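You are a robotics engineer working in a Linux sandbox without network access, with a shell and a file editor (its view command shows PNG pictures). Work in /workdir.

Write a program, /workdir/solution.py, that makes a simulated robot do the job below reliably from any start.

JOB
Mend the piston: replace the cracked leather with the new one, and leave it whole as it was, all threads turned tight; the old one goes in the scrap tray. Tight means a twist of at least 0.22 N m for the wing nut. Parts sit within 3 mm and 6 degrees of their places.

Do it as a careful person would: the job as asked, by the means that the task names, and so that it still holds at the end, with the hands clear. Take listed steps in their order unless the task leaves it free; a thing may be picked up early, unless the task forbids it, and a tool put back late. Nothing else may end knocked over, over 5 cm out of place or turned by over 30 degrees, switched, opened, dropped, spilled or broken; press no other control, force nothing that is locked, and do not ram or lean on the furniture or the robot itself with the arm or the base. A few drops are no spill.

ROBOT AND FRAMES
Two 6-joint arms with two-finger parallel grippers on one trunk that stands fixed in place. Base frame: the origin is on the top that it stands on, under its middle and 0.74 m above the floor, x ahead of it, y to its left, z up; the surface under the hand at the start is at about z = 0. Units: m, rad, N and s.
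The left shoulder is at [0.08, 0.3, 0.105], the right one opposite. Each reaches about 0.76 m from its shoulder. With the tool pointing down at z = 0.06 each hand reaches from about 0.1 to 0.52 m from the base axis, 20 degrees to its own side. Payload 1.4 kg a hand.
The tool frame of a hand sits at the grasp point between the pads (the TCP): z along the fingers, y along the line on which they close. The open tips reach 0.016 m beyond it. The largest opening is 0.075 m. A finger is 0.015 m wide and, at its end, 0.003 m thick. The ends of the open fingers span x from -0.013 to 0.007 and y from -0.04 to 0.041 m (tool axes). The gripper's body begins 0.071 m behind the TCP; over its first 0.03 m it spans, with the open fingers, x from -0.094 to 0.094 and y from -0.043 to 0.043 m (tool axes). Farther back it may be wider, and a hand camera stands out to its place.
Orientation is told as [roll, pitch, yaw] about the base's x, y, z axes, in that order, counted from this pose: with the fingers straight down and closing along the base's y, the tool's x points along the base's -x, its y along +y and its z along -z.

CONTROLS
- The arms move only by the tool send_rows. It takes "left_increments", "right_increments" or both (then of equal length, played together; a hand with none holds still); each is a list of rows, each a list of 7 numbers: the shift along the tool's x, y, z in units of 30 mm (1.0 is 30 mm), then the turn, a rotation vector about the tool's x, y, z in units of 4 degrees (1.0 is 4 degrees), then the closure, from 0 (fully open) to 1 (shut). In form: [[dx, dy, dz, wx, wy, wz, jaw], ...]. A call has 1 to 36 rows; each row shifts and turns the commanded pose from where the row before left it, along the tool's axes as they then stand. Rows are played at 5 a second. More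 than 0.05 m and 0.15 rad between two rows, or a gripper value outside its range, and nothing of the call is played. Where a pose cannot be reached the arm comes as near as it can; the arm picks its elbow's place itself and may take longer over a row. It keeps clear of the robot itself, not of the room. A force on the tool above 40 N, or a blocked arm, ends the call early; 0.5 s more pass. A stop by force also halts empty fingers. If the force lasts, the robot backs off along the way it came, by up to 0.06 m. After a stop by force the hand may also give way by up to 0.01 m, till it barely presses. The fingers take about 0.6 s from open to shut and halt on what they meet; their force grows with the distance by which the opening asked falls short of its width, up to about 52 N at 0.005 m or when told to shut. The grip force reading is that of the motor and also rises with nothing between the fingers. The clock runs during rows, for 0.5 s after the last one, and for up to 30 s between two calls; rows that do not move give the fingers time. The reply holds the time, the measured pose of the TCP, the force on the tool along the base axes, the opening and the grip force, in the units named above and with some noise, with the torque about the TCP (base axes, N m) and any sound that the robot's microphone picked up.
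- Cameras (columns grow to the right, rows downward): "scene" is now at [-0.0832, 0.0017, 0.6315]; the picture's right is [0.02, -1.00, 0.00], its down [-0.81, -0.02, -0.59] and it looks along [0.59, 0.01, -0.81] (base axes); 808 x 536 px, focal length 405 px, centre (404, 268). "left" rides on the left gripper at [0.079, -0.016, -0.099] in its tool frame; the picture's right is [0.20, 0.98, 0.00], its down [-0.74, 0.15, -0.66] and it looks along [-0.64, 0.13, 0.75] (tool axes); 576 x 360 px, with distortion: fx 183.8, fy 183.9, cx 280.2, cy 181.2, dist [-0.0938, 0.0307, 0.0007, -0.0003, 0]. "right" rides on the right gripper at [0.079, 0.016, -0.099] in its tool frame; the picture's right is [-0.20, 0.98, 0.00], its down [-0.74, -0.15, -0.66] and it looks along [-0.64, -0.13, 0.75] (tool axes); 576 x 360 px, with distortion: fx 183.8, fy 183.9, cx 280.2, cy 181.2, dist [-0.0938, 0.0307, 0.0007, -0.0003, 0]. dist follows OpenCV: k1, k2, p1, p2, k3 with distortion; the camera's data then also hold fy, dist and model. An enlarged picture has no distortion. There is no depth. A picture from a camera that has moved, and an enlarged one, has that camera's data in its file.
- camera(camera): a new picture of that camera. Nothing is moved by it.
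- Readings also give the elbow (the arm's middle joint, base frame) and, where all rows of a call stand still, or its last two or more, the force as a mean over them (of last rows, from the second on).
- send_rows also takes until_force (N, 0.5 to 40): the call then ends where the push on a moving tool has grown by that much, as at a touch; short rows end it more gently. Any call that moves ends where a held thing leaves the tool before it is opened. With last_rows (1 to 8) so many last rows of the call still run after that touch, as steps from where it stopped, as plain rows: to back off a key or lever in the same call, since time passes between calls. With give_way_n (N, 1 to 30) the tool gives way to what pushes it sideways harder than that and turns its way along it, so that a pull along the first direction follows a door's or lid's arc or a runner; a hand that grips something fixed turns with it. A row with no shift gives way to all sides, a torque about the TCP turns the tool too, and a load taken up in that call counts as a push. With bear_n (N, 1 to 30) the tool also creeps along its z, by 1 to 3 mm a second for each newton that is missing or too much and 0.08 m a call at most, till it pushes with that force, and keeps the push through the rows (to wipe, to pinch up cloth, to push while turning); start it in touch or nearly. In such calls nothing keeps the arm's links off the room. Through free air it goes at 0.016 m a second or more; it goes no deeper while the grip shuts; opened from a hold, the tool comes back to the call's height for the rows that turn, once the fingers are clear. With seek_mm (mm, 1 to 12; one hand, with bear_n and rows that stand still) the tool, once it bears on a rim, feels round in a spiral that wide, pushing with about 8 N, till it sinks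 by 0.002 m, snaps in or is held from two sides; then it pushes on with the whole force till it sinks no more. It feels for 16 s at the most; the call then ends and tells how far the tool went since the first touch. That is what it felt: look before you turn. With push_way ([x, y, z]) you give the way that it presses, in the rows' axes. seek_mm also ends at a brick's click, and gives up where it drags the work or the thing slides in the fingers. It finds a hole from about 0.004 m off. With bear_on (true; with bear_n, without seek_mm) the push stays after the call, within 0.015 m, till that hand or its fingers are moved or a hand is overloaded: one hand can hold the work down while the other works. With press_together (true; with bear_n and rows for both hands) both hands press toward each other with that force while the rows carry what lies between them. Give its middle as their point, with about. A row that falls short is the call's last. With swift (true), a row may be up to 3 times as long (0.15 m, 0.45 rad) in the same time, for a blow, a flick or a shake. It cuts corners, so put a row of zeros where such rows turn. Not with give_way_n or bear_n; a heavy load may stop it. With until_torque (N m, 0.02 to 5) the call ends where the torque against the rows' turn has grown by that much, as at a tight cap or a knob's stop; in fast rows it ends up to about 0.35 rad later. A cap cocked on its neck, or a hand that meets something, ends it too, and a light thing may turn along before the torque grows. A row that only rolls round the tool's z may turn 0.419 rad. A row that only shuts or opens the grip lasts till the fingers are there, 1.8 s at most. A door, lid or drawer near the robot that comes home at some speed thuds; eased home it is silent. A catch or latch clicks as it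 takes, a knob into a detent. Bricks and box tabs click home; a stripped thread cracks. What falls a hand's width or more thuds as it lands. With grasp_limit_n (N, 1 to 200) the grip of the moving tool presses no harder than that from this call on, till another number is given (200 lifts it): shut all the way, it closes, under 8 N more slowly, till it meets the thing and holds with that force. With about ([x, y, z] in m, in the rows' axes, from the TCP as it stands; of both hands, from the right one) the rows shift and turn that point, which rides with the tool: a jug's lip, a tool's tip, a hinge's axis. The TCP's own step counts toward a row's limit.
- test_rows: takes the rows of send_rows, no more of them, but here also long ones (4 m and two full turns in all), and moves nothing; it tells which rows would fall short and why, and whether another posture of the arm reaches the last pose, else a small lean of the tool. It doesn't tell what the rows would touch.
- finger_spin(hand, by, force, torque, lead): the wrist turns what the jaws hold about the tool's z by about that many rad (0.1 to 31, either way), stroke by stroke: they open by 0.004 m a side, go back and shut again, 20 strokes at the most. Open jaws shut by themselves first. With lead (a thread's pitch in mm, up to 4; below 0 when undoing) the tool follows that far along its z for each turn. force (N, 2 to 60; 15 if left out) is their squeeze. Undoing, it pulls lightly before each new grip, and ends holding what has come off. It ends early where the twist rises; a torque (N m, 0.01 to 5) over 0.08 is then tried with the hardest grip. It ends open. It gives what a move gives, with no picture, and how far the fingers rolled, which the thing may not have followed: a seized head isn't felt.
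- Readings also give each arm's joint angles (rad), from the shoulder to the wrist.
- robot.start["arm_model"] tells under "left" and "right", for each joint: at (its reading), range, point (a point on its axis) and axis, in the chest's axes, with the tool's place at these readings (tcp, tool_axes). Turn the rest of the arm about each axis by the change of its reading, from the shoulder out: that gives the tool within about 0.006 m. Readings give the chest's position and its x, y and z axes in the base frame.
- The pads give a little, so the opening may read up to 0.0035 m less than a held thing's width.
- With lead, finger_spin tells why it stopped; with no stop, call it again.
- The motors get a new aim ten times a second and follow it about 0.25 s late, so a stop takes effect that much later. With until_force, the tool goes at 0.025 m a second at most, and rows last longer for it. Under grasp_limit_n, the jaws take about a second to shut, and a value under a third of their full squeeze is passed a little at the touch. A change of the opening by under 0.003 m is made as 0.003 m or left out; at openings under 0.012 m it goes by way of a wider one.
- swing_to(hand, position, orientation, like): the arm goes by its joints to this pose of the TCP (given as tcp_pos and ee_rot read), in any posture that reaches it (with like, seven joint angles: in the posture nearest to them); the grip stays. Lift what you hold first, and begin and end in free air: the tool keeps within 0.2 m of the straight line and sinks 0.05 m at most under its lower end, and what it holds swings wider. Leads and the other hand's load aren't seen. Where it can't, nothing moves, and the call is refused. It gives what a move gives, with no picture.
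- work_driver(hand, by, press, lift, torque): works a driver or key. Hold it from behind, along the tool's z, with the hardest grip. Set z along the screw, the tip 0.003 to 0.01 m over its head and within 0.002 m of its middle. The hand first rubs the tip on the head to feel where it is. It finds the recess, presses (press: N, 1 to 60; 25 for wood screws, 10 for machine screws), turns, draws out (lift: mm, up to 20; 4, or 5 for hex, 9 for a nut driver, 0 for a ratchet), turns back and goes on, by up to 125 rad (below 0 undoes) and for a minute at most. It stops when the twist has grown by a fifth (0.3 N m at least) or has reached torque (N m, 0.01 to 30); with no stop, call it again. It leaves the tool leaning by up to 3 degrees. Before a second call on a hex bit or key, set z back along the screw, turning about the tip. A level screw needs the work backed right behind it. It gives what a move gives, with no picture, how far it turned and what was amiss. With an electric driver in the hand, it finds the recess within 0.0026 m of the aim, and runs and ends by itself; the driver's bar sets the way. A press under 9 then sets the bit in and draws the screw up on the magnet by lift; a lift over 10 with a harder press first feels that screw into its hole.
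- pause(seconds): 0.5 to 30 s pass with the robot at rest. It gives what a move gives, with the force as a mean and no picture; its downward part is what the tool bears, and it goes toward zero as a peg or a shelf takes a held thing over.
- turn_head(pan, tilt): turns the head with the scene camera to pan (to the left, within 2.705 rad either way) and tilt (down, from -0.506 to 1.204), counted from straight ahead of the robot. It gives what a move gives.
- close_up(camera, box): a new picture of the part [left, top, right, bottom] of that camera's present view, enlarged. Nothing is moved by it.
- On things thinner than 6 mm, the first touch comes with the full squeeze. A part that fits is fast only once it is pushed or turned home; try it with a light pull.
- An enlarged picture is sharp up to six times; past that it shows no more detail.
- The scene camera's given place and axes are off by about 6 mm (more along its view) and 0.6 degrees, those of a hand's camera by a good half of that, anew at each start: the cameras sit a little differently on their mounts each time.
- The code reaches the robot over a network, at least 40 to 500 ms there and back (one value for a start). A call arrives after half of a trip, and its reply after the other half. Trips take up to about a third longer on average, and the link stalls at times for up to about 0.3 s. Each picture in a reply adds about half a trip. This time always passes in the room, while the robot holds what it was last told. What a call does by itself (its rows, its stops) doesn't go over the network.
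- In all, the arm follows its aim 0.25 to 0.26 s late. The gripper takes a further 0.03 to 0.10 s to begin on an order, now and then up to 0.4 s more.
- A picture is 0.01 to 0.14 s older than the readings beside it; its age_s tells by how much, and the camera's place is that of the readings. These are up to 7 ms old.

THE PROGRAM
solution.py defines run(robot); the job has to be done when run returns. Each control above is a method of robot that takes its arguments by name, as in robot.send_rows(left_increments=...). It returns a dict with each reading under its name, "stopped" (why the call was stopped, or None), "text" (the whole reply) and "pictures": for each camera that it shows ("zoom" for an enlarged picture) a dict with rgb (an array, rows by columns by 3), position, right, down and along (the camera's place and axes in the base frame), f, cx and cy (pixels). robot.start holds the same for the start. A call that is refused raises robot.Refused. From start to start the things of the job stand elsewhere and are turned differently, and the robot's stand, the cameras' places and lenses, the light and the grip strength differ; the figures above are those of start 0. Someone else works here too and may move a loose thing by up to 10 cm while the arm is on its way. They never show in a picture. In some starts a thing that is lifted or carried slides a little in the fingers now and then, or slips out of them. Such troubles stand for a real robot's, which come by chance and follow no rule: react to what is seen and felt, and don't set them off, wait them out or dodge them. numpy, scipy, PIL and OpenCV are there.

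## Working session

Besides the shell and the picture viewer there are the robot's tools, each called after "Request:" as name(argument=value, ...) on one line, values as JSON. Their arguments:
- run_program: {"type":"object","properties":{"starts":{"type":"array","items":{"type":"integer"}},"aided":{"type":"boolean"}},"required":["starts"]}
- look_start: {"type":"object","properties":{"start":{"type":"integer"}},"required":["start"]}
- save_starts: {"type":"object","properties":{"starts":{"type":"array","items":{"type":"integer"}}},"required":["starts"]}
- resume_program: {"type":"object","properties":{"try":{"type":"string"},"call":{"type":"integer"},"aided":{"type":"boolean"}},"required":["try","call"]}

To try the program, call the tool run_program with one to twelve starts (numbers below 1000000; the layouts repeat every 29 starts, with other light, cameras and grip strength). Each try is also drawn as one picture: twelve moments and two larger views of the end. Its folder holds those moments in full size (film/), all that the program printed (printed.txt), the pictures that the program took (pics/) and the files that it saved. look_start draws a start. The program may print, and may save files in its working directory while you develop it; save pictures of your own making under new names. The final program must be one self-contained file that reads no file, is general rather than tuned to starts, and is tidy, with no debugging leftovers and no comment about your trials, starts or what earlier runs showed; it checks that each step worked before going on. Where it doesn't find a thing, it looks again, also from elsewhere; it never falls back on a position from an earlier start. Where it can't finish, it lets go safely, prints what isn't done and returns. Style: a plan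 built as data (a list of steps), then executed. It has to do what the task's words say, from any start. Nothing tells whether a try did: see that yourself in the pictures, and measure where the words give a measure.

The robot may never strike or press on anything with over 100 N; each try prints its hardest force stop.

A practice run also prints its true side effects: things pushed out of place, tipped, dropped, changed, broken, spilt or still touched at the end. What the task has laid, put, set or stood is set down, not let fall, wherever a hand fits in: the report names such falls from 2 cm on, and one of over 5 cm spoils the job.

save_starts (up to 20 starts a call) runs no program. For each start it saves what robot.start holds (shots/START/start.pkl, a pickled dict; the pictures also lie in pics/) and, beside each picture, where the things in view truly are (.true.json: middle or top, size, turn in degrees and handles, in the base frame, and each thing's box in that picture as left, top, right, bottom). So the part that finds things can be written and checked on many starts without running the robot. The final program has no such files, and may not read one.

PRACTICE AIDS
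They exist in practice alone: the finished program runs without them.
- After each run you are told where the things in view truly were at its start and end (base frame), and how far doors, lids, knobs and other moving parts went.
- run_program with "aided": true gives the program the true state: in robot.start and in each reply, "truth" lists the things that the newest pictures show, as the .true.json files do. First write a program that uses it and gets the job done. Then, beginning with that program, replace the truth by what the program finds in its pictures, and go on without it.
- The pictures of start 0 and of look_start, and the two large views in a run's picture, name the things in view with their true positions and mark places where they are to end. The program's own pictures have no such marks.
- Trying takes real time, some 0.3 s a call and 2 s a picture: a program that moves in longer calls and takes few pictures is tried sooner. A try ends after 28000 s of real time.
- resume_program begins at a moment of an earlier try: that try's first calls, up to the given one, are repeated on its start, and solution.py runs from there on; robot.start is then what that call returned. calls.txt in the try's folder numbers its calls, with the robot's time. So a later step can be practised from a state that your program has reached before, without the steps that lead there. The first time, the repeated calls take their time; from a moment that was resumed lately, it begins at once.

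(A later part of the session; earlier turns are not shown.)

```bash
cd /workdir/dev; cat /tmp/fm.txt /tmp/fs.txt /tmp/fsf.txt | grep -c " OK "; for f in fm fs fsf; do echo $f; grep -v " OK " /tmp/$f.txt | sed 's/ t [0-9]* calls.*cpu [0-9]* ([^)]*)//' | cut -c1-330; done; cat /tmp/fm.txt /tmp/fs.txt /tmp/fsf.txt | grep -o "(-0\.[0-9]*, [^)]*)" | head
```

```text
26
fm
0 FAIL [] ['pull the cracked leather off the valve seat: the valve seat in the cracked leather is not seen in the hand.', 'pull the cracked leather off the valve seat: the valve seat in the cracked leather is not where it was expected.']
1 FAIL [] ['pull the cracked leather off the valve seat: the valve seat in the cracked leather is not seen in the hand.', 'pull the cracked leather off the valve seat: the valve seat in the cracked leather is not where it was expected.']
2 FAIL ['moved wing nut'] ['pull the cracked leather off the valve seat: the valve seat in the cracked leather is not seen in the hand.', 'pull the cracked leather off the valve seat: the valve seat in the cracked leather is not where it was expected.']
3 FAIL [] ['pull the cracked leather off the valve seat: the valve seat in the cracked leather is not seen in the hand.', 'pull the cracked leather off the valve seat: the valve seat in the cracked leather is not where it was expected.']
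4 FAIL ['moved valve weight'] ['pull the cracked leather off the valve seat: the valve seat in the cracked leather is not seen in the hand.', 'pull the cracked leather off the valve seat: the valve seat in the cracked leather is not where it was expected.']
5 FAIL ['moved new leather', 'moved valve weight'] ['pull the cracked leather off the valve seat: the valve seat in the cracked leather is not seen in the hand.', 'pull the cracked leather off the valve seat: the valve seat in the cracked leather is not where it was expected.']
6 FAIL ['moved wing nut'] ['pull the cracked leather off the valve seat: the valve seat in the cracked leather is not seen in the hand.', 'pull the cracked leather off the valve seat: the valve seat in the cracked leather is not where it was expected.']
7 FAIL ['moved collar', 'moved collar', 'moved valve disc', 'moved valve disc'] ['pull the cracked leather off the valve seat: the valve seat in the cracked leather is not seen in the hand.', 'pull the cracked leather off the valve seat: the valve seat in the cracked leather is not where it was expected.']
8 FAIL [] ['pull the cracked leather off the valve seat: the valve seat in the cracked leather is not seen in the hand.', 'pull the cracked leather off the valve seat: the valve seat in the cracked leather is not where it was expected.']
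9 FAIL ['moved collar'] ['pull the cracked leather off the valve seat: the valve seat in the cracked leather is not seen in the hand.', 'pull the cracked leather off the valve seat: the valve seat in the cracked leather is not where it was expected.']
10 FAIL ['moved valve disc'] ['pull the cracked leather off the valve seat: the valve seat in the cracked leather is not seen in the hand.', 'pull the cracked leather off the valve seat: the valve seat in the cracked leather is not where it was expected.']
11 FAIL [] ['pull the cracked leather off the valve seat: the valve seat in the cracked leather is not seen in the hand.', 'pull the cracked leather off the valve seat: the valve seat in the cracked leather is not where it was expected.']
12 FAIL ['moved new leather', 'moved wing nut'] ['pull the cracked leather off the valve seat: the valve seat in the cracked leather is not seen in the hand.', 'pull the cracked leather off the valve seat: the valve seat in the cracked leather is not where it was expected.']
13 FAIL ['moved wing nut'] ['pull the cracked leather off the valve seat: the valve seat in the cracked leather is not seen in the hand.', 'pull the cracked leather off the valve seat: the valve seat in the cracked leather is not where it was expected.']
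14 FAIL ['moved wing nut'] ['pull the cracked leather off the valve seat: the valve seat in the cracked leather is not seen in the hand.', 'pull the cracked leather off the valve seat: the valve seat in the cracked leather is not where it was expected.']
15 FAIL [] ['pull the cracked leather off the valve seat: the valve seat in the cracked leather is not seen in the hand.', 'pull the cracked leather off the valve seat: the valve seat in the cracked leather is not where it was expected.']
16 FAIL ['moved wing nut'] ['pull the cracked leather off the valve seat: the valve seat in the cracked leather is not seen in the hand.', 'pull the cracked leather off the valve seat: the valve seat in the cracked leather is not where it was expected.']
17 FAIL ['moved wing nut', 'moved valve weight', 'moved collar', 'moved scrap tray'] ['pull the cracked leather off the valve seat: the valve seat in the cracked leather is not seen in the hand.', 'pull the cracked leather off the valve seat: the valve seat in the cracked leather is not where it was expected.']
18 FAIL ['moved wing nut'] ['pull the cracked leather off the valve seat: the valve seat in the cracked leather is not seen in the hand.', 'pull the cracked leather off the valve seat: the valve seat in the cracked leather is not where it was expected.']
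19 FAIL [] ['pull the cracked leather off the valve seat: the valve seat in the cracked leather is not seen in the hand.', 'pull the cracked leather off the valve seat: the valve seat in the cracked leather is not where it was expected.']
20 FAIL ['moved collar'] ['pull the cracked leather off the valve seat: the valve seat in the cracked leather is not seen in the hand.', 'pull the cracked leather off the valve seat: the valve seat in the cracked leather is not where it was expected.']
21 FAIL ['moved new leather', 'moved collar', 'moved valve disc'] ['pull the cracked leather off the valve seat: the valve seat in the cracked leather is not seen in the hand.', 'pull the cracked leather off the valve seat: the valve seat in the cracked leather is not where it was expected.']
22 FAIL [] ['pull the cracked leather off the valve seat: the valve seat in the cracked leather is not seen in the hand.', 'pull the cracked leather off the valve seat: the valve seat in the cracked leather is not where it was expected.']
23 FAIL [] ['pull the cracked leather off the valve seat: the valve seat in the cracked leather is not seen in the hand.', 'pull the cracked leather off the valve seat: the valve seat in the cracked leather is not where it was expected.']
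24 FAIL [] ['pull the cracked leather off the valve seat: the valve seat in the cracked leather is not seen in the hand.', 'pull the cracked leather off the valve seat: the valve seat in the cracked leather is not where it was expected.']
25 FAIL [] ['pull the cracked leather off the valve seat: the valve seat in the cracked leather is not seen in the hand.', 'pull the cracked leather off the valve seat: the valve seat in the cracked leather is not where it was expected.']
26 FAIL ['moved wing nut'] ['pull the cracked leather off the valve seat: the valve seat in the cracked leather is not seen in the hand.', 'pull the cracked leather off the valve seat: the valve seat in the cracked leather is not where it was expected.']
27 FAIL ['moved collar', 'moved collar', 'moved valve weight', 'moved valve disc'] ['pull the cracked leather off the valve seat: the valve seat in the cracked leather is not seen in the hand.', 'pull the cracked leather off the valve seat: the valve seat in the cracked leather is not where it was expected.']
28 FAIL ['moved collar'] ['pull the cracked leather off the valve seat: the valve seat in the cracked leather is not seen in the hand.', 'pull the cracked leather off the valve seat: the valve seat in the cracked leather is not where it was expected.']
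fs
5 FAIL ['fall valve weight 155', 'slip valve weight', 'fall valve seat 170', 'slip valve seat'] ['pull the cracked leather off the valve seat: the valve seat in the cracked leather slipped from the fingers.', 'put the cracked leather in the scrap tray: no free way for the arm.']
23 FAIL ['fall collar 175', 'slip collar'] ['fit the collar: the collar slipped from the fingers.', 'fit the collar: the collar is nowhere to be seen.']
24 FAIL ['fall wing nut 175', 'slip wing nut', 'fall wing nut 182', 'slip wing nut'] ['fit the valve seat: the valve seat slipped from the fingers.', 'start the wing nut on its thread: the wing nut slipped from the fingers.', 'start the wing nut on its thread: the wing nut is out of reach.']
fsf
29 FAIL ['slip valve weight', 'lies 90', 'fall valve disc 177', 'slip valve disc'] ['set the valve disc aside: the valve disc slipped from the fingers.', 'pull the cracked leather off the valve seat: the valve seat in the cracked leather is not seen in the hand.', 'pull the cracked leather off the valve seat: the valve seat in t
30 FAIL ['fall valve seat 121', 'slip valve seat', 'moved wing nut'] ['pull the cracked leather off the valve seat: the valve seat in the cracked leather is not seen in the hand.', 'pull the cracked leather off the valve seat: the cracked leather slipped from the fingers.', 'pull the cracked leather off the valve seat: the valve
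31 FAIL ['fall valve seat 75', 'slip valve seat', 'fall valve seat 174', 'slip valve seat'] ['set the valve weight aside: the valve weight slipped from the fingers.', 'pull the cracked leather off the valve seat: the valve seat in the cracked leather slipped from the fingers.', 'pull the cracked leather off the valve seat: the v
32 FAIL ['slip wing nut', 'moved valve weight'] ['unscrew the wing nut and set it aside: the wing nut slipped from the fingers.', 'pull the cracked leather off the valve seat: the valve seat in the cracked leather is not seen in the hand.', 'pull the cracked leather off the valve seat: the valve seat in the cracked leather is no
33 FAIL ['slip valve seat', 'fall valve seat 136', 'slip valve seat', 'slip valve seat'] ['pull the cracked leather off the valve seat: the valve seat in the cracked leather is not seen in the hand.', 'pull the cracked leather off the valve seat: the valve seat in the cracked leather is not where it was expected.', 'pull the cra
34 FAIL ['moved valve weight', 'moved valve weight', 'fall valve seat 130', 'slip valve seat'] ['set the valve weight aside: the valve weight slipped from the fingers.', 'pull the cracked leather off the valve seat: the valve seat in the cracked leather slipped from the fingers.', 'pull the cracked leather off the valve seat: th
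35 FAIL ['slip wing nut', 'moved valve weight', 'fall valve seat 67', 'slip valve seat'] ['unscrew the wing nut and set it aside: the wing nut is not seen on the rod.', 'pull the cracked leather off the valve seat: the valve seat in the cracked leather is not seen in the hand.', 'pull the cracked leather off the valve seat: the 
36 FAIL ['slip collar', 'fall valve seat 143', 'slip valve seat', 'slip valve seat'] ['set the collar aside: the collar slipped from the fingers.', 'pull the cracked leather off the valve seat: the valve seat in the cracked leather is not seen in the hand.', 'pull the cracked leather off the valve seat: the valve seat in the cra
37 FAIL ['moved wing nut', 'fall valve seat 126', 'slip valve seat', 'moved valve weight'] ['pull the cracked leather off the valve seat: the valve seat in the cracked leather is not seen in the hand.', 'pull the cracked leather off the valve seat: the valve seat in the cracked leather is not where it was expected.', 'pull the c
38 FAIL [] ['pull the cracked leather off the valve seat: the valve seat in the cracked leather is not seen in the hand.', 'pull the cracked leather off the valve seat: the valve seat in the cracked leather is not where it was expected.']
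39 FAIL ['moved collar', 'fall valve seat 133', 'slip valve seat'] ['pull the cracked leather off the valve seat: the valve seat in the cracked leather is not seen in the hand.', 'pull the cracked leather off the valve seat: the valve seat in the cracked leather is not where it was expected.']
40 FAIL ['slip valve seat', 'fall valve seat 153', 'slip valve seat', 'moved new leather'] ['pull the cracked leather off the valve seat: the valve seat in the cracked leather is not seen in the hand.', 'pull the cracked leather off the valve seat: the valve seat in the cracked leather is not where it was expected.']
41 FAIL ['fall valve weight 166', 'slip valve weight', 'fall valve seat 206', 'slip valve seat'] ['set the valve weight aside: the valve weight slipped from the fingers.', 'pull the cracked leather off the valve seat: the valve seat in the cracked leather slipped from the fingers.', 'pull the cracked leather off the valve seat: 
42 FAIL ['slip valve seat'] ['pull the cracked leather off the valve seat: the valve seat in the cracked leather is not seen in the hand.', 'pull the cracked leather off the valve seat: the valve seat in the cracked leather is not where it was expected.']
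43 FAIL ['moved new leather', 'moved wing nut'] ['pull the cracked leather off the valve seat: the valve seat in the cracked leather is not seen in the hand.', 'pull the cracked leather off the valve seat: the valve seat in the cracked leather is not where it was expected.']
44 FAIL ['lies 180', 'fall valve seat 135', 'slip valve seat', 'moved valve disc'] ['pull the cracked leather off the valve seat: the valve seat in the cracked leather is not seen in the hand.', 'pull the cracked leather off the valve seat: the valve seat in the cracked leather is not where it was expected.']
45 FAIL ['slip valve seat', 'lies 180', 'fall valve seat 33', 'slip valve seat'] ['set the valve disc aside: the valve disc slipped from the fingers.', 'pull the cracked leather off the valve seat: the valve seat in the cracked leather is not seen in the hand.', 'pull the cracked leather off the valve seat: the valve seat in the
46 FAIL ['moved valve weight'] ['pull the cracked leather off the valve seat: the valve seat in the cracked leather is not seen in the hand.', 'pull the cracked leather off the valve seat: the valve seat in the cracked leather is not where it was expected.']
47 FAIL ['slip valve seat', 'lies 180', 'fall valve seat 67', 'slip valve seat'] ['set the valve weight aside: the valve weight slipped from the fingers.', 'pull the cracked leather off the valve seat: the valve seat in the cracked leather is not seen in the hand.', 'pull the cracked leather off the valve seat: the cracked leath
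48 FAIL ['slip valve seat', 'fall valve seat 153', 'slip valve seat', 'moved valve weight'] ['set the collar aside: the collar slipped from the fingers.', 'pull the cracked leather off the valve seat: the valve seat in the cracked leather is not seen in the hand.', 'pull the cracked leather off the valve seat: the valve seat in 
49 FAIL ['slip valve seat', 'lies 180', 'fall valve seat 136', 'slip valve seat'] ['pull the cracked leather off the valve seat: the valve seat in the cracked leather is not seen in the hand.', 'pull the cracked leather off the valve seat: the cracked leather slipped from the fingers.', 'pull the cracked leather off the valve se
50 FAIL ['slip valve seat', 'lies 180', 'fall valve seat 113', 'slip valve seat'] ['pull the cracked leather off the valve seat: the valve seat in the cracked leather slipped from the fingers.', 'pull the cracked leather off the valve seat: the valve seat in the cracked leather is not seen in the hand.', 'pull the cracked leathe
51 FAIL ['fall valve seat 113', 'slip valve seat', 'fall valve seat 149', 'slip valve seat'] ['set the valve weight aside: the valve weight slipped from the fingers.', 'pull the cracked leather off the valve seat: the valve seat in the cracked leather is not seen in the hand.', 'pull the cracked leather off the valve seat: the v
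52 FAIL ['moved new leather', 'moved new leather', 'fall valve seat 27', 'slip valve seat'] ['set the collar aside: the held thing left the tool.', 'pull the cracked leather off the valve seat: the valve seat in the cracked leather is not seen in the hand.', 'pull the cracked leather off the valve seat: the valve seat in the cra
53 FAIL ['slip valve weight', 'lies 180', 'fall valve seat 70', 'slip valve seat'] ['set the valve weight aside: the valve weight slipped from the fingers.', 'pull the cracked leather off the valve seat: the valve seat in the cracked leather is not seen in the hand.', 'pull the cracked leather off the valve seat: the valve seat 
54 FAIL ['moved collar', 'moved collar', 'moved valve weight', 'moved valve disc'] ['pull the cracked leather off the valve seat: the valve seat in the cracked leather is not seen in the hand.', 'pull the cracked leather off the valve seat: the valve seat in the cracked leather is not where it was expected.']
55 FAIL ['fall valve seat 72', 'slip valve seat', 'fall valve seat 15', 'slip valve seat'] ['pull the cracked leather off the valve seat: the valve seat in the cracked leather slipped from the fingers.', 'pull the cracked leather off the valve seat: the valve seat in the cracked leather is not seen in the hand.', 'pull the crack
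56 FAIL ['moved wing nut', 'moved collar', 'moved collar', 'moved collar'] ['set the valve weight aside: the valve weight slipped from the fingers.', 'set the valve weight aside: the valve weight is nowhere to be seen.']
57 FAIL ['fall valve weight 35', 'slip valve weight', 'moved collar', 'moved new leather'] ['set the valve weight aside: the valve weight slipped from the fingers.', 'pull the cracked leather off the valve seat: the valve seat in the cracked leather is not seen in the hand.', 'pull the cracked leather off the valve seat: the val
58 FAIL [] ['pull the cracked leather off the valve seat: the valve seat in the cracked leather is not seen in the hand.', 'pull the cracked leather off the valve seat: the valve seat in the cracked leather is not where it was expected.']
59 FAIL ['lies 180', 'fall valve seat 217', 'slip valve seat', 'moved wing nut'] ['set the valve weight aside: the valve weight slipped from the fingers.', 'pull the cracked leather off the valve seat: the valve seat in the cracked leather slipped from the fingers.', 'pull the cracked leather off the valve seat: a pose is out of
60 FAIL ['lies 101', 'fall wing nut 176', 'slip wing nut'] ['unscrew the wing nut and set it aside: the wing nut slipped from the fingers.', 'pull the cracked leather off the valve seat: the valve seat in the cracked leather is not seen in the hand.', 'pull the cracked leather off the valve seat: the valve seat in the cracked le
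61 FAIL ['slip valve seat', 'lies 180', 'fall valve seat 158', 'slip valve seat'] ['set the valve weight aside: the valve weight slipped from the fingers.', 'pull the cracked leather off the valve seat: the valve seat in the cracked leather slipped from the fingers.', 'pull the cracked leather off the valve seat: the valve seat 
62 FAIL ['fall valve seat 100', 'slip valve seat'] ['pull the cracked leather off the valve seat: the valve seat in the cracked leather is not seen in the hand.', 'pull the cracked leather off the valve seat: the valve seat in the cracked leather is not where it was expected.']
63 FAIL ['fall valve disc 34', 'slip valve disc', 'moved valve weight'] ['set the valve disc aside: the valve disc slipped from the fingers.', 'pull the cracked leather off the valve seat: the valve seat in the cracked leather is not seen in the hand.', 'pull the cracked leather off the valve seat: the valve seat in the cracked 
64 FAIL ['moved wing nut'] ['pull the cracked leather off the valve seat: the valve seat in the cracked leather is not seen in the hand.', 'pull the cracked leather off the valve seat: the valve seat in the cracked leather is not where it was expected.']
65 FAIL ['lies 180', 'fall wing nut 26', 'slip wing nut'] ['unscrew the wing nut and set it aside: the wing nut slipped from the fingers.', 'unscrew the wing nut and set it aside: the wing nut is nowhere to be seen.']
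66 FAIL ['fall valve seat 129', 'slip valve seat', 'fall valve seat 144', 'slip valve seat'] ['set the valve weight aside: the valve weight slipped from the fingers.', 'pull the cracked leather off the valve seat: the valve seat in the cracked leather slipped from the fingers.', 'pull the cracked leather off the valve seat: the 
67 FAIL ['slip valve seat', 'lies 180', 'fall valve seat 153', 'slip valve seat'] ['unscrew the wing nut and set it aside: the wing nut slipped from the fingers.', 'pull the cracked leather off the valve seat: the valve seat in the cracked leather is not seen in the hand.', 'pull the cracked leather off the valve seat: the valve
68 FAIL ['lies 180', 'fall valve disc 153', 'slip valve disc', 'moved valve disc'] ['unscrew the wing nut and set it aside: the wing nut is not seen on the rod.', 'set the valve disc aside: the valve disc slipped from the fingers.', 'set the valve disc aside: the valve disc is nowhere to be seen.']
69 FAIL ['slip valve seat', 'fall valve seat 78', 'slip valve seat', 'moved new leather'] ['pull the cracked leather off the valve seat: the cracked leather slipped from the fingers.', 'pull the cracked leather off the valve seat: the valve seat in the cracked leather is not seen in the hand.', 'pull the cracked leather off the 
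70 FAIL ['fall valve seat 130', 'slip valve seat', 'fall valve seat 12', 'slip valve seat'] ['unscrew the wing nut and set it aside: the wing nut is not seen on the rod.', 'pull the cracked leather off the valve seat: the valve seat in the cracked leather is not seen in the hand.', 'pull the cracked leather off the valve seat: t
71 FAIL ['lies 180', 'fall valve seat 125', 'slip valve seat', 'slip valve seat'] ['unscrew the wing nut and set it aside: the wing nut slipped from the fingers.', 'pull the cracked leather off the valve seat: the valve seat in the cracked leather is not seen in the hand.', 'pull the cracked leather off the valve seat: the valve
72 FAIL ['fall valve seat 121', 'slip valve seat', 'fall valve seat 142', 'slip valve seat'] ['set the valve weight aside: the valve weight slipped from the fingers.', 'pull the cracked leather off the valve seat: the valve seat in the cracked leather is not seen in the hand.', 'pull the cracked leather off the valve seat: the c
73 FAIL ['fall valve seat 134', 'slip valve seat', 'fall valve seat 136', 'slip valve seat'] ['set the valve disc aside: the valve disc slipped from the fingers.', 'pull the cracked leather off the valve seat: the valve seat in the cracked leather slipped from the fingers.', 'pull the cracked leather off the valve seat: the valv
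74 FAIL ['slip valve disc', 'slip valve disc', 'moved collar', 'moved collar'] ['set the valve disc aside: the valve disc slipped from the fingers.', 'pull the cracked leather off the valve seat: the valve seat in the cracked leather is not seen in the hand.', 'pull the cracked leather off the valve seat: the valve seat in the c
75 FAIL ['fall valve seat 56', 'slip valve seat', 'fall valve seat 18', 'slip valve seat'] ['unscrew the wing nut and set it aside: the wing nut slipped from the fingers.', 'pull the cracked leather off the valve seat: the valve seat in the cracked leather is not seen in the hand.', 'pull the cracked leather off the valve seat: 
76 FAIL ['fall wing nut 10', 'slip wing nut'] ['unscrew the wing nut and set it aside: the wing nut is not seen on the rod.', 'pull the cracked leather off the valve seat: the valve seat in the cracked leather is not seen in the hand.', 'pull the cracked leather off the valve seat: the valve seat in the cracked leather is not wh
77 FAIL ['lies 124', 'fall wing nut 181', 'slip wing nut'] ['unscrew the wing nut and set it aside: the wing nut slipped from the fingers.', 'pull the cracked leather off the valve seat: the valve seat in the cracked leather is not seen in the hand.', 'pull the cracked leather off the valve seat: the valve seat in the cracked le
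78 FAIL ['lies 180', 'fall valve seat 66', 'slip valve seat'] ['pull the cracked leather off the valve seat: the valve seat in the cracked leather is not seen in the hand.', 'pull the cracked leather off the valve seat: the valve seat in the cracked leather is not where it was expected.', 'pull the cracked leather off the valve 
79 FAIL ['lies 180', 'fall wing nut 160', 'slip wing nut'] ['unscrew the wing nut and set it aside: the wing nut slipped from the fingers.', 'unscrew the wing nut and set it aside: the wing nut is nowhere to be seen.']
80 FAIL ['moved collar', 'fall valve seat 25', 'slip valve seat', 'slip valve seat'] ['pull the cracked leather off the valve seat: the valve seat in the cracked leather slipped from the fingers.', 'pull the cracked leather off the valve seat: the valve seat in the cracked leather is not seen in the hand.', 'pull the cracked lea
81 FAIL ['moved collar', 'lies 180', 'fall valve seat 124', 'slip valve seat'] ['pull the cracked leather off the valve seat: the valve seat in the cracked leather is not seen in the hand.', 'pull the cracked leather off the valve seat: the valve seat in the cracked leather is not where it was expected.']
82 FAIL ['moved collar', 'fall valve disc 16', 'slip valve disc'] ['set the valve disc aside: the valve disc slipped from the fingers.', 'pull the cracked leather off the valve seat: the valve seat in the cracked leather is not seen in the hand.', 'pull the cracked leather off the valve seat: the valve seat in the cracked leathe
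83 FAIL ['lies 180', 'fall valve seat 95', 'slip valve seat', 'moved valve disc'] ['pull the cracked leather off the valve seat: the valve seat in the cracked leather is not seen in the hand.', 'pull the cracked leather off the valve seat: the valve seat in the cracked leather is not where it was expected.', 'pull the cracked le
84 FAIL ['fall valve seat 216', 'slip valve seat', 'moved scrap tray', 'moved scrap tray'] ['pull the cracked leather off the valve seat: the valve seat in the cracked leather slipped from the fingers.', 'pull the cracked leather off the valve seat: the valve seat in the cracked leather is not seen in the hand.', 'pull the crack
85 FAIL ['fall valve seat 113', 'slip valve seat', 'moved new leather', 'moved valve weight'] ['pull the cracked leather off the valve seat: the valve seat in the cracked leather is not seen in the hand.', 'pull the cracked leather off the valve seat: the valve seat in the cracked leather slipped from the fingers.', 'pull the cr
86 FAIL ['slip valve disc', 'moved collar', 'fall valve seat 135', 'slip valve seat'] ['set the valve disc aside: the valve disc slipped from the fingers.', 'pull the cracked leather off the valve seat: the valve seat in the cracked leather is not seen in the hand.', 'pull the cracked leather off the valve seat: the valve seat i
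```

```bash
cd /workdir/dev; ls; wc -l c?_*.py; cat c1_base.py c3_parts.py
```

```text
arm0.py
b.sh
bak
c1_base.py
c2_vision.py
c3_parts.py
c4_arm.py
c5_bench.py
c6_job.py
ctx.sh
dbg.py
dbg2.py
e.py
e1.py
e10.py
e11.py
e12.py
e13.py
e14.py
e15.py
e2.py
e3.py
e4.py
e5.py
e6.py
e7.py
e8.py
e9.py
ecommon.py
ed.py
en.py
fake.py
g1.py
g10.py
g2.py
g3.py
g4.py
g5.py
g6.py
g7.py
g8.py
g9.py
kin.py
last.sh
lg.sh
mont.py
off.py
old_c3.txt
old_c4.txt
ov.py
resume.py
t_scan.py
tq.py
tr.py
tr2.py
vis0.py
x1.py
x2.py
   97 c1_base.py
  281 c2_vision.py
  128 c3_parts.py
  246 c4_arm.py
  200 c5_bench.py
  577 c6_job.py
 1529 total
"""Mend the piston: strip its rod, swap the cracked leather for the new one, build it up again."""
from contextlib import suppress
from dataclasses import dataclass, replace
from functools import lru_cache
from itertools import product

import cv2
import numpy as np
from scipy.spatial.distance import cdist
from scipy.spatial.transform import Rotation

MM = 1e-3
DEG = np.pi / 180
X, Y, Z = np.eye(3)
TOOL_DOWN = np.diag([-1.0, 1.0, -1.0])


class Trouble(Exception):
    """A step did not work out."""


class Stopped(Trouble):
    """A move ended early."""


class Missing(Trouble):
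    """A search of the whole table found nothing."""


# ---------------------------------------------------------------- geometry

def norm(v):
    return float(np.linalg.norm(v))


def unit(v):
    return v / np.maximum(np.linalg.norm(v, axis=-1, keepdims=True), 1e-12)


def rotation(vector):
    return Rotation.from_rotvec(vector).as_matrix()


def rotvec(matrix):
    return Rotation.from_matrix(matrix).as_rotvec()


def angle(a, b):
    return float(np.arctan2(norm(np.cross(a, b)), a @ b))


def swing(a, b):
    """The shortest rotation that takes direction a to direction b."""
    return rotation(unit(np.cross(a, b)) * angle(a, b))


def wrap(value, period=2 * np.pi):
    return (value + period / 2) % period - period / 2


class Pose:
    """A rigid frame with origin p and axes R."""

    def __init__(self, p=(0, 0, 0), R=np.eye(3)):
        self.p, self.R = np.array(p, float), np.array(R, float)

    def __matmul__(self, other):
        return Pose(self(other.p), self.R @ other.R)

    def __call__(self, points):
        return np.asarray(points) @ self.R.T + self.p

    @property
    def axis(self):
        return self.R[:, 2]

    def inverse(self):
        return Pose(-self.R.T @ self.p, self.R.T)

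    def shifted(self, by):
        return Pose(self.p + by, self.R)

    def raised(self, height):
        return self.shifted(self.axis * height)

    def turned(self, matrix, about):
        return Pose(about + matrix @ (self.p - about), matrix @ self.R)

    def toward(self, other, share):
        return Pose(self.p + (other.p - self.p) * share,
                    self.R @ rotation(rotvec(self.R.T @ other.R) * share))


def spun(degrees):
    return Pose(R=rotation(Z * degrees * DEG))


# ---------------------------------------------------------------- the things

SURE = 0.45     # the share of a thing's edges that has to agree with a picture


@dataclass(frozen=True)
class Grip:
    """How a part is held. Heights count from its foot, sideways offsets from its axis."""
    width: float                # the opening while it is held
    tips: float                 # height of the fingertips
    opening: float              # before and after
    force: float = 40
    give: float = 0.004         # how far the opening may be from the width
    shut: float = 0.0           # the opening that is asked for
    aside: float = 0.0
    tilt: float = 20 * DEG
    shrink: float = 0.0         # how much smaller the squeezed part looks


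def balls(points, radius):
    return np.c_[points, np.full(len(points), radius)]


def column(foot, radius, height):
    return balls(np.linspace(foot, foot + Z * height, int(height / radius) + 2), radius)


def clearance(a, b):
    return float((cdist(a[:, :3], b[:, :3]) - a[:, 3:] - b[:, 3]).min())


class Thing:
    """Something to look for and keep clear of; turns lists the ways it may stand, about the vertical."""

    def __init__(self, name, shape, turns=(0,), bulk=np.zeros((0, 4)), sure=SURE):
        self.name, self.shape, self.sure = name, shape, sure
        self.points = shape.fixed[::max(1, len(shape.fixed) // 120), :3] * MM
        self.height = shape.fixed[:, 2].max() * MM
        self.bulk = np.vstack([balls(self.points, 0.001), bulk])
        self.stances, self.fallen = [spun(turn) for turn in turns], []

    def bulk_at(self, pose):
        return np.c_[pose(self.bulk[:, :3]), self.bulk[:, 3]]

    def base(self, pose):
        """The point under the thing's middle, as low as its lowest edge."""
        return np.r_[pose(Z * self.height / 2)[:2], pose(self.points)[:, 2].min()]

    def lift(self, pose):
        """How far the thing at this pose floats over the table."""
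        return float(self.base(pose)[2] - self.points[:, 2].min())


class Part(Thing):
    """A turned part: its sections as (radius, height) in mm, and the height of its foot on the rod.

    It may fall over by any of the given angles; it is then taken with the second grip."""

    def __init__(self, name, profiles, seat, grip, falls=(), fallen_grip=None, weight=0.0, wing=None, sure=SURE):
        step = min(1.2, np.vstack(profiles)[:, 0].max() / 16)
        super().__init__(name, Shape(profiles, wing, step=step), range(0, 180, 12) if wing else (0,), sure=sure)
        self.profiles, self.seat, self.weight = profiles, seat, weight
        self.grip, self.fallen_grip = grip, fallen_grip
        lying = [spun(turn) @ Pose(R=rotation(X * fall * DEG)) for fall in falls for turn in range(0, 360 if fall < 180 else 1, 20)]
        self.fallen = [pose.shifted(-self.base(pose)) for pose in lying]

    def flipped(self, pose):
        """The frame at the part's other end."""
        return pose @ Pose(Z * self.height, rotation(X * np.pi))

    def handle(self, pose):
        """The upright frame that a grip on the part counts from."""
        if upright(pose):
            return pose
        x, y, z = pose(Z * self.fallen_grip.tips)
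        return Pose((x, y, max(z - 0.004, self.base(pose)[2] + 0.003) - self.fallen_grip.tips))


def upright(pose):
    return pose.axis[2] > 0.8


CUP = np.array([(5.5, 0), (25.3, 0), (27.5, 2.3), (28.5, 15), (25.5, 15), (24, 3.3), (5.5, 3.3)])
SPOOL = np.array([(5.5, 1), (6.5, 0), (21, 0), (22.5, 2), (22.5, 6), (15, 11), (15, 20.5), (24, 23), (24, 30), (5.5, 30)])
SQUASH = Grip(0.033, 0.005, 0.075, force=8, give=0.025, tilt=25 * DEG)       # across a leather
PULL = replace(SQUASH, width=0.052, force=15, give=0.006, shut=0.05)         # the same, without pinching the seat in it
PINCH = Grip(0.0036, 0.007, 0.024, give=0.002, aside=0.0265, tilt=35 * DEG)  # on its wall
RUBBER = Grip(0.0425, 0.0045, 0.068, force=9, give=0.003, shrink=0.023)
OLD = Part("cracked leather", [CUP], 0.066, PINCH, [180], SQUASH, sure=0.3)
NEW = Part("new leather", [CUP], 0.066, PINCH, [180], SQUASH)
SEAT = Part("valve seat", [SPOOL], 0.069, Grip(0.047, 0.019, 0.072, force=50),
            [86, 180], Grip(0.046, 0.0265, 0.072, force=50), weight=3.0)
PAIR = Part("valve seat in the cracked leather", [CUP, SPOOL + [0, 3]], 0.066, replace(SEAT.grip, tips=0.022),
            [104, 180], Grip(0.05, 0.0295, 0.075, force=50, give=0.008), weight=3.1)
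DISC = Part("valve disc", [[(5.5, 0), (22, 0), (22, 9), (5.5, 9)]], 0.099, RUBBER, [90], RUBBER)
WEIGHT = Part("valve weight", [[(5.5, 0), (18.5, 0), (20.5, 2), (20.5, 8), (14, 14), (14, 21), (13, 22), (5.5, 22)]], 0.108,
              Grip(0.027, 0.014, 0.055), [117, 180], Grip(0.04, 0.005, 0.066, force=50), weight=1.3)
COLLAR = Part("collar", [[(5.5, 0), (9.8, 0), (10.5, 0.7), (10.5, 11.3), (9.8, 12), (5.5, 12)]], 0.130,
              Grip(0.020, 0.003, 0.048), [90], Grip(0.020, 0.006, 0.046))
NUT = Part("wing nut", [[(5.25, 0), (12, 0), (9.5, 13), (5.25, 13)]], 0.142, Grip(0.023, 0.002, 0.052),
           [101, 124], Grip(0.048, 0.016, 0.072, give=0.006), wing=[(11.3, 4), (24, 11.5), (25, 22), (18.5, 24), (9.5, 13)])

ROD = [(0, 57.5), (24, 57.5), (24, 66), (5, 66), (5, 135), (5, 148.5), (4, 149), (4, 152), (0, 152)]
ROD_TOP = 0.152
PITCH = 0.0015
THREAD = np.linspace(NUT.seat, ROD_TOP, 3)      # heights that the nut may have on the rod
VISE = Thing("vise", Shape(lines=[[(33, 59.5, 8), (-33, 59.5, 8), (-33, -59.5, 8), (33, -59.5, 8), (33, 59.5, 8)]], step=3), range(0, 180, 6),
             np.vstack([balls([(x, y, 0.022) for x in (-0.007, 0.007) for y in (-0.014, 0, 0.014)], 0.02), column(Z * 0.04, 0.006, 0.11)]))


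@lru_cache(None)
def piston_with(*parts):
    """The rod with these parts on it; only what is round is looked for."""
    profiles = [np.array(profile) + [0, part.seat / MM] for part in parts for profile in part.profiles]
    return Thing("piston", Shape([ROD] + profiles), bulk=np.vstack([VISE.bulk] + [column(Z * 0.157, 0.025, 0)] * (NUT in parts)), sure=0.35)


TRAY = Thing("scrap tray", Basin([(0, 0), (11.3, 1), (12, 23), (9.2, 23.7), (8, 4.5), (0, 4)], (58, 38), step=2.5), turns=range(0, 180, 9))
TRAY_INSIDE = np.array([0.067, 0.047])
TRAY_FLOOR = 0.004
LEAFLET = Thing("leaflet", Shape(lines=[[(0, -210, 2), (0, 210, 2), (152, 210, 265), (152, -210, 265), (0, -210, 2)]], step=8),
                turns=range(-32, 33, 4),
                bulk=balls([(0.008 + 0.152 * up, y, 0.265 * up) for up in np.linspace(0, 1, 16) for y in np.linspace(-0.2, 0.2, 21)], 0.012))
FINGERS = Thing("fingers", Shape(lines=[[(6.1, s * 45.4, -13), (7.4, s * 39.1, 12.3), (7.4, s * 37.5, 12.3), (-4.2, s * 37.7, 13.7),
                                         (-16, s * 37.5, -0.4)] for s in (-1, 1)], step=0.4))
TIP = np.array([0.0015, 0, 0.013])      # between the fingertips, in the tool's frame
```

```bash
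cd /workdir/dev; cat c2_vision.py
```

```text
# ---------------------------------------------------------------- seeing

class Shape:
    """Edge model, in mm: turned profiles (radius, height), a pair of flat wings, free lines."""
    CELL = 0.1
    WING = 2.0

    def __init__(self, profiles=(), wing=None, lines=(), step=1.2):
        self.profiles = [np.array(p, float) for p in profiles]
        self.round = wing is None and not lines
        self.step = step
        self.solid = self._raster(self.profiles)
        self.wing = None if wing is None else self._raster([np.array(wing, float)])
        lines = list(lines)
        if wing is not None:
            lines += [[(side * r, face * self.WING, z) for r, z in wing] for side in (-1, 1) for face in (-1, 1)]
        edges = [self._line(a, b) for line in lines for a, b in zip(line, line[1:])]
        edges += [self._circle(r, z) for p in self.profiles for r, z in p if r > 0]
        self.fixed = np.vstack(edges)

    def _raster(self, polygons):
        cells = np.zeros((1800, 320), np.uint8)
        for polygon in polygons:
            cv2.fillPoly(cells, [np.round((polygon + [0, 1]) / self.CELL).astype(np.int32)], 1)
        return cv2.erode(cells, np.ones((5, 5), np.uint8)) > 0

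    def _line(self, a, b):
        a, b = np.array(a, float), np.array(b, float)
        n = max(2, int(norm(b - a) / self.step))
        return np.c_[a + np.outer((np.arange(n) + 0.5) / n, b - a), np.tile(unit(b - a), (n, 1))]

    def _circle(self, r, z):
        t = np.linspace(0, 2 * np.pi, max(30, int(2 * np.pi * r / self.step)), endpoint=False)
        return np.c_[r * np.cos(t), r * np.sin(t), z + 0 * t, -np.sin(t), np.cos(t), 0 * t]

    def _outlines(self, eye):
        distance, bearing = np.hypot(*eye[:2]), np.arctan2(eye[1], eye[0])
        for profile in self.profiles:
            for (r0, z0), (r1, z1) in zip(profile, profile[1:]):
                if z1 - z0 > 1.5:
                    cosine = (r0 + (r1 - r0) / (z1 - z0) * (eye[2] - z0)) / max(distance, 1e-6)
                    if abs(cosine) < 1:
                        for t in (bearing + np.arccos(cosine), bearing - np.arccos(cosine)):
                            yield self._line((r0 * np.cos(t), r0 * np.sin(t), z0), (r1 * np.cos(t), r1 * np.sin(t), z1))

    def _radius(self, x, y):
        return np.hypot(x, y)

    def _inside(self, cells, r, z):
        return cells[np.clip(((z + 1) / self.CELL).astype(int), 0, cells.shape[0] - 1),
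                     np.clip((r / self.CELL).astype(int), 0, cells.shape[1] - 1)]

    def hides(self, points, eye):
        """Which of the points (m, own frame) lie behind this shape, as seen from eye."""
        reach = np.r_[np.arange(0.5, 8, 0.5), np.arange(8, 90, 1.5)]
        x, y, z = np.moveaxis(points[:, None] / MM + unit(eye - points)[:, None] * reach[:, None], 2, 0)
        hit = self._inside(self.solid, self._radius(x, y), z)
        if self.wing is not None:
            hit |= (abs(y) < self.WING - 0.2) & self._inside(self.wing, abs(x), z)
        return hit.any(1)

    def edges(self, eye):
        """Points (m) and directions of the edges that show from eye."""
        edges = np.vstack([self.fixed, *self._outlines(eye / MM)])
        edges = edges[~self.hides(edges[:, :3] * MM, eye)]
        return edges[:, :3] * MM, edges[:, 3:]


class Basin(Shape):
    """A profile that runs round a rectangle instead of an axis; core is half its length and width."""

    def __init__(self, profile, core, step):
        self.core = np.array(core)
        super().__init__([profile], step=step)
        self.round = False

    def _circle(self, r, z):
        corners = [(*(self.core * signs + r * np.array([np.cos(t), np.sin(t)])), z)
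                   for k, signs in enumerate([(1, 1), (-1, 1), (-1, -1), (1, -1)]) for t in np.linspace(k, k + 1, 4) * np.pi / 2]
        return np.vstack([self._line(a, b) for a, b in zip(corners, corners[1:] + corners[:1])])

    def _outlines(self, eye):
        return []

    def _radius(self, x, y):
        return np.hypot(np.maximum(abs(x) - self.core[0], 0), np.maximum(abs(y) - self.core[1], 0))


class View:
    """A picture with its camera; the camera's z looks along, x is right and y is down."""

    def __init__(self, picture, shift=0.0):
        axes = np.array([picture["right"], picture["down"], picture["along"]], float).T
        self.camera = Pose(np.array(picture["position"]) + shift, Rotation.from_matrix(axes).as_matrix())
        self.f, self.centre = picture["f"], np.array([picture["cx"], picture["cy"]]) - 0.5
        self.dist = picture.get("dist", (0, 0))
        self.rgb = np.asarray(picture["rgb"])
        self.size = np.array(self.rgb.shape[1::-1])
        self.image = cv2.GaussianBlur(self.rgb.astype(np.float32), (0, 0), 0.8)
        self.covers = []
        self._directions = None

    def project(self, points):
        v = self.camera.inverse()(points)
        flat = v[..., :2] / np.maximum(v[..., 2:], 1e-3)
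        r2 = np.minimum((flat ** 2).sum(-1, keepdims=True), 6)
        return self.centre + self.f * flat * (1 + self.dist[0] * r2 + self.dist[1] * r2 ** 2)

    def shows(self, pixels, margin=4):
        return ((pixels > margin) & (pixels < self.size - 1 - margin)).all(-1)

    def sample(self, pixels):
        pixels = pixels.astype(np.float32)
        return cv2.remap(self.image, pixels[..., 0], pixels[..., 1], cv2.INTER_LINEAR, borderMode=cv2.BORDER_REPLICATE)

    def warmth(self, points):
        """How much redder the picture is at these points than on the whole."""
        here, whole = [np.median(colours.reshape(-1, 3), 0) + 4 for colours in (self.sample(self.project(points)[None]), self.image[::8, ::8])]
        return float(np.log(here[0] / here[2] * whole[2] / whole[0]))

    def directions(self):
        """Per pixel, the direction of the edge there as a doubled angle, weighted by its clearness."""
        if self._directions is None:
            image = cv2.GaussianBlur(np.sqrt(self.image + 4), (0, 0), 0.7)
            gx, gy = cv2.Sobel(image, cv2.CV_32F, 1, 0) / 8, cv2.Sobel(image, cv2.CV_32F, 0, 1) / 8
            xx, yy, xy = (gx * gx).sum(2), (gy * gy).sum(2), (gx * gy).sum(2)
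            total = xx + yy + 0.12 ** 2
            self._directions = cv2.GaussianBlur(np.dstack([(xx - yy) / total, 2 * xy / total]), (0, 0), 1.5)
        return self._directions

    def outline(self, shape, pose):
        """The shape's edges that show here: their points in space, pixels and pixel normals."""
        points, tangents = shape.edges(pose.inverse()(self.camera.p))
        points, tangents = pose(points), tangents @ pose.R.T
        pixels = self.project(points)
        keep = self.shows(pixels)
        for cover, at in self.covers:
            keep &= ~cover.hides(at.inverse()(points), at.inverse()(self.camera.p))
        points, pixels = points[keep], pixels[keep]
        along = unit(self.project(points + tangents[keep] * 1e-4) - pixels)
        return points, pixels, np.c_[-along[:, 1], along[:, 0]]

    def match(self, pixels, normals, reach):
        """How far along each normal the nearest edge of the picture lies, and how clear it is."""
        steps = np.arange(-np.ceil(2 * reach) - 1, np.ceil(2 * reach) + 1.1, 0.5)
        line = pixels[:, None] + normals[:, None] * steps[:, None]
        across = np.c_[normals[:, 1], -normals[:, 0]][:, None]
        colours = sum(self.sample(line + across * k) for k in (-2, 0, 2)) / 3
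        slope = np.linalg.norm(colours[:, 2:] - colours[:, :-2], axis=2)
        a, b, c = slope[:, :-2], slope[:, 1:-1], slope[:, 2:]
        strength = np.where((b >= c) & (b > a), b, 0) / (2 * np.sqrt(colours[:, 2:-2].mean(2) + 4))
        best = (strength / (strength + 0.3) * np.exp(-0.5 * (steps[2:-2] / reach) ** 2)).argmax(1)
        pick = np.arange(len(best)), best
        fine = np.clip(0.5 * (a - c)[pick] / np.minimum((a - 2 * b + c)[pick], -1e-6), -0.5, 0.5)
        return steps[2:-2][best] + 0.5 * fine, np.clip((strength[pick] - 0.08) / 0.2, 0, 1)


def search(view, shape, guesses, reach, depths=(0,)):
    """Slide each guess over the picture by up to reach; gives (score, pose), best first."""
    field, found = view.directions(), []
    for guess in guesses:
        points, _, normals = view.outline(shape, guess)
        if len(points) < max(20, len(shape.fixed) / 10):
            continue
        sight = points.mean(0) - view.camera.p
        doubled = np.c_[normals[:, 0] ** 2 - normals[:, 1] ** 2, 2 * normals[:, 0] * normals[:, 1]]
        for depth in depths:
            back = unit(sight) * depth
            scale = (sight + back) @ view.camera.axis / view.f
            span = int(min(reach / scale, 300)) + 1
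            pixels = np.round(view.project(points + back)).astype(int)
            low, high = pixels.min(0), pixels.max(0) + 1
            template = np.zeros((*(high - low)[::-1], 2), np.float32)
            np.add.at(template, tuple((pixels - low).T[::-1]), doubled)
            move = np.array([[1, 0, span - low[0]], [0, 1, span - low[1]]], np.float32)
            window = cv2.warpAffine(field, move, tuple(int(v) for v in high - low + 2 * span), flags=cv2.INTER_NEAREST)
            _, score, _, where = cv2.minMaxLoc(cv2.matchTemplate(window, template, cv2.TM_CCORR))
            slide = view.camera.R[:, :2] @ (np.array(where) - span) * scale
            found.append((score / len(points), guess.shifted(back + slide)))
    return sorted(found, key=lambda entry: -entry[0])


def refine(views, shape, pose, tilt=10 * DEG, reaches=(5, 3, 2, 1.5, 1.2)):
    """Fit the shape's edges to those of the pictures; gives the share that agrees, and the pose.

    tilt tells how far the axis is expected to differ from that of the given pose."""
    first, share = pose, 0.0
    for reach in reaches:
        outlines = [(view, *view.outline(shape, pose)) for view in views]
        outlines = [entry for entry in outlines if len(entry[1])]
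        if sum(len(entry[1]) for entry in outlines) < 20:
            return 0.0, pose
        middle = np.vstack([entry[1] for entry in outlines]).mean(0)
        rows = []
        for view, points, pixels, normals in outlines:
            shift = np.stack([((view.project(points + e * 1e-5) - pixels) * normals).sum(1) for e in np.eye(3)], 1) / 1e-5
            rows.append(np.c_[shift, np.cross(points - middle, shift) @ pose.R, np.c_[view.match(pixels, normals, reach)]])
        rows = np.vstack(rows)
        jacobian, miss, clear = rows[:, :6], rows[:, 6], rows[:, 7]
        stiff = np.array([1e4, 1e4, 1e4, 10 / tilt ** 2, 10 / tilt ** 2, 1e12 if shape.round else 100])
        pull = stiff * np.r_[0, 0, 0, rotvec(pose.R.T @ first.R)[:2], 0]
        change = np.zeros(6)
        for _ in range(5):
            weighted = jacobian.T * clear / (1 + ((miss - jacobian @ change) / (reach / 2)) ** 2)
            change = np.linalg.solve(weighted @ jacobian + np.diag(stiff), weighted @ miss + pull)
        pose = pose.turned(rotation(pose.R @ change[3:]), middle).shifted(change[:3])
        share = float((clear * (abs(miss - jacobian @ change) < 1)).mean())
    return share, pose


def distinct(found, count, least):
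    """The first poses of a search that differ from one another."""
    kept = []
    for _, pose in found:
        if len(kept) < count and all(norm(pose.p - other.p) + 0.03 * norm(pose.R - other.R) > least for other in kept):
            kept.append(pose)
    return kept


def locate(view, shape, guesses, reach, depth, tilt=10 * DEG):
    """Find the shape within reach (across the view) and depth (along it) of one of the guesses."""
    def depths(span):
        return np.linspace(-span, span, 2 * int(np.ceil(span / 0.005)) + 1)

    def best_of(found):
        poses = [pose for _, pose in found[:2]] + distinct(found, 4, 0.004)[1:]
        return max([refine([view], shape, pose, tilt) for pose in poses], key=lambda fit: fit[0], default=(0.0, guesses[0]))

    found = search(view, shape, guesses, reach, depths(depth))
    if reach > 0.015:
        found = search(view, shape, distinct(found, 5, reach / 3), reach / 2, depths(depth / 2))
    share, pose = best_of(found)
    if len(guesses) > 1 and not shape.round:
        pose = pose.turned(swing(pose.axis, max((guess.axis for guess in guesses), key=pose.axis.dot)), pose.p)
        return best_of(search(view, shape, [pose @ spun(turn) for turn in range(-9, 10, 2)], 0.003, depths(0.003)))
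    return share, pose


def grid(middle, reach, spacing):
    """Points on the table, as far from the middle as reach tells for x and y."""
    xs, ys = [np.linspace(m - r, m + r, int(np.ceil(2 * r / spacing - 1e-6)) + 1) for m, r in zip(middle, reach)]
    return np.array([(x, y, 0) for x in xs for y in ys])


def grounded(view, pose, stance):
    """The pose, moved along the line of sight till it has the stance on the table."""
    eye = view.camera.p
    return Pose(eye + (pose.p - eye) * (eye[2] - stance.p[2]) / (eye[2] - pose.p[2]), stance.R)


def scan(view, shape, stances, middle, reach, spacing):
    """Where the shape may stand on the table around a point; gives poses, the likeliest first."""
    places = grid(middle, reach, spacing)
    places = places[view.shows(view.project(places))]
    rough = [(score, grounded(view, pose, stance)) for stance in stances
             for score, pose in search(view, shape, [stance.shifted(place) for place in places], 0.6 * spacing)]
    kept = distinct(sorted(rough, key=lambda entry: -entry[0]), 16, 0.012)
    fits = [refine([view], shape, pose, 4 * DEG) for _, pose in search(view, shape, kept, 0.008)[:8]]
    return [pose for share, pose in sorted(fits, key=lambda fit: -fit[0]) if share > 0.4]


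class Camera:
    """One of the robot's cameras; shift tells how far it sits from where it is said to be."""

    def __init__(self, robot, name):
        self.robot, self.name = robot, name
        self.whole = View(robot.start["pictures"][name])
        self.shift = np.zeros(3)

    def zoom(self, points, margin):
        """An enlarged picture that holds these points, with a margin (m) around them."""
        whole = self.whole
        pad = margin * whole.f / np.linalg.norm(points - whole.camera.p, axis=1).min()
        pixels = whole.project(points)
        low, high = np.clip([pixels.min(0) - pad, pixels.max(0) + pad], 0, whole.size)
        half = whole.size / 2 * np.clip(((high - low) / whole.size).max(), 1 / 6, 0.9)
        middle = np.clip((low + high) / 2, half, whole.size - half)
        box = [int(round(v)) for v in (*(middle - half), *(middle + half))]
        return View(self.robot.close_up(camera=self.name, box=box)["pictures"]["zoom"], self.shift)
```

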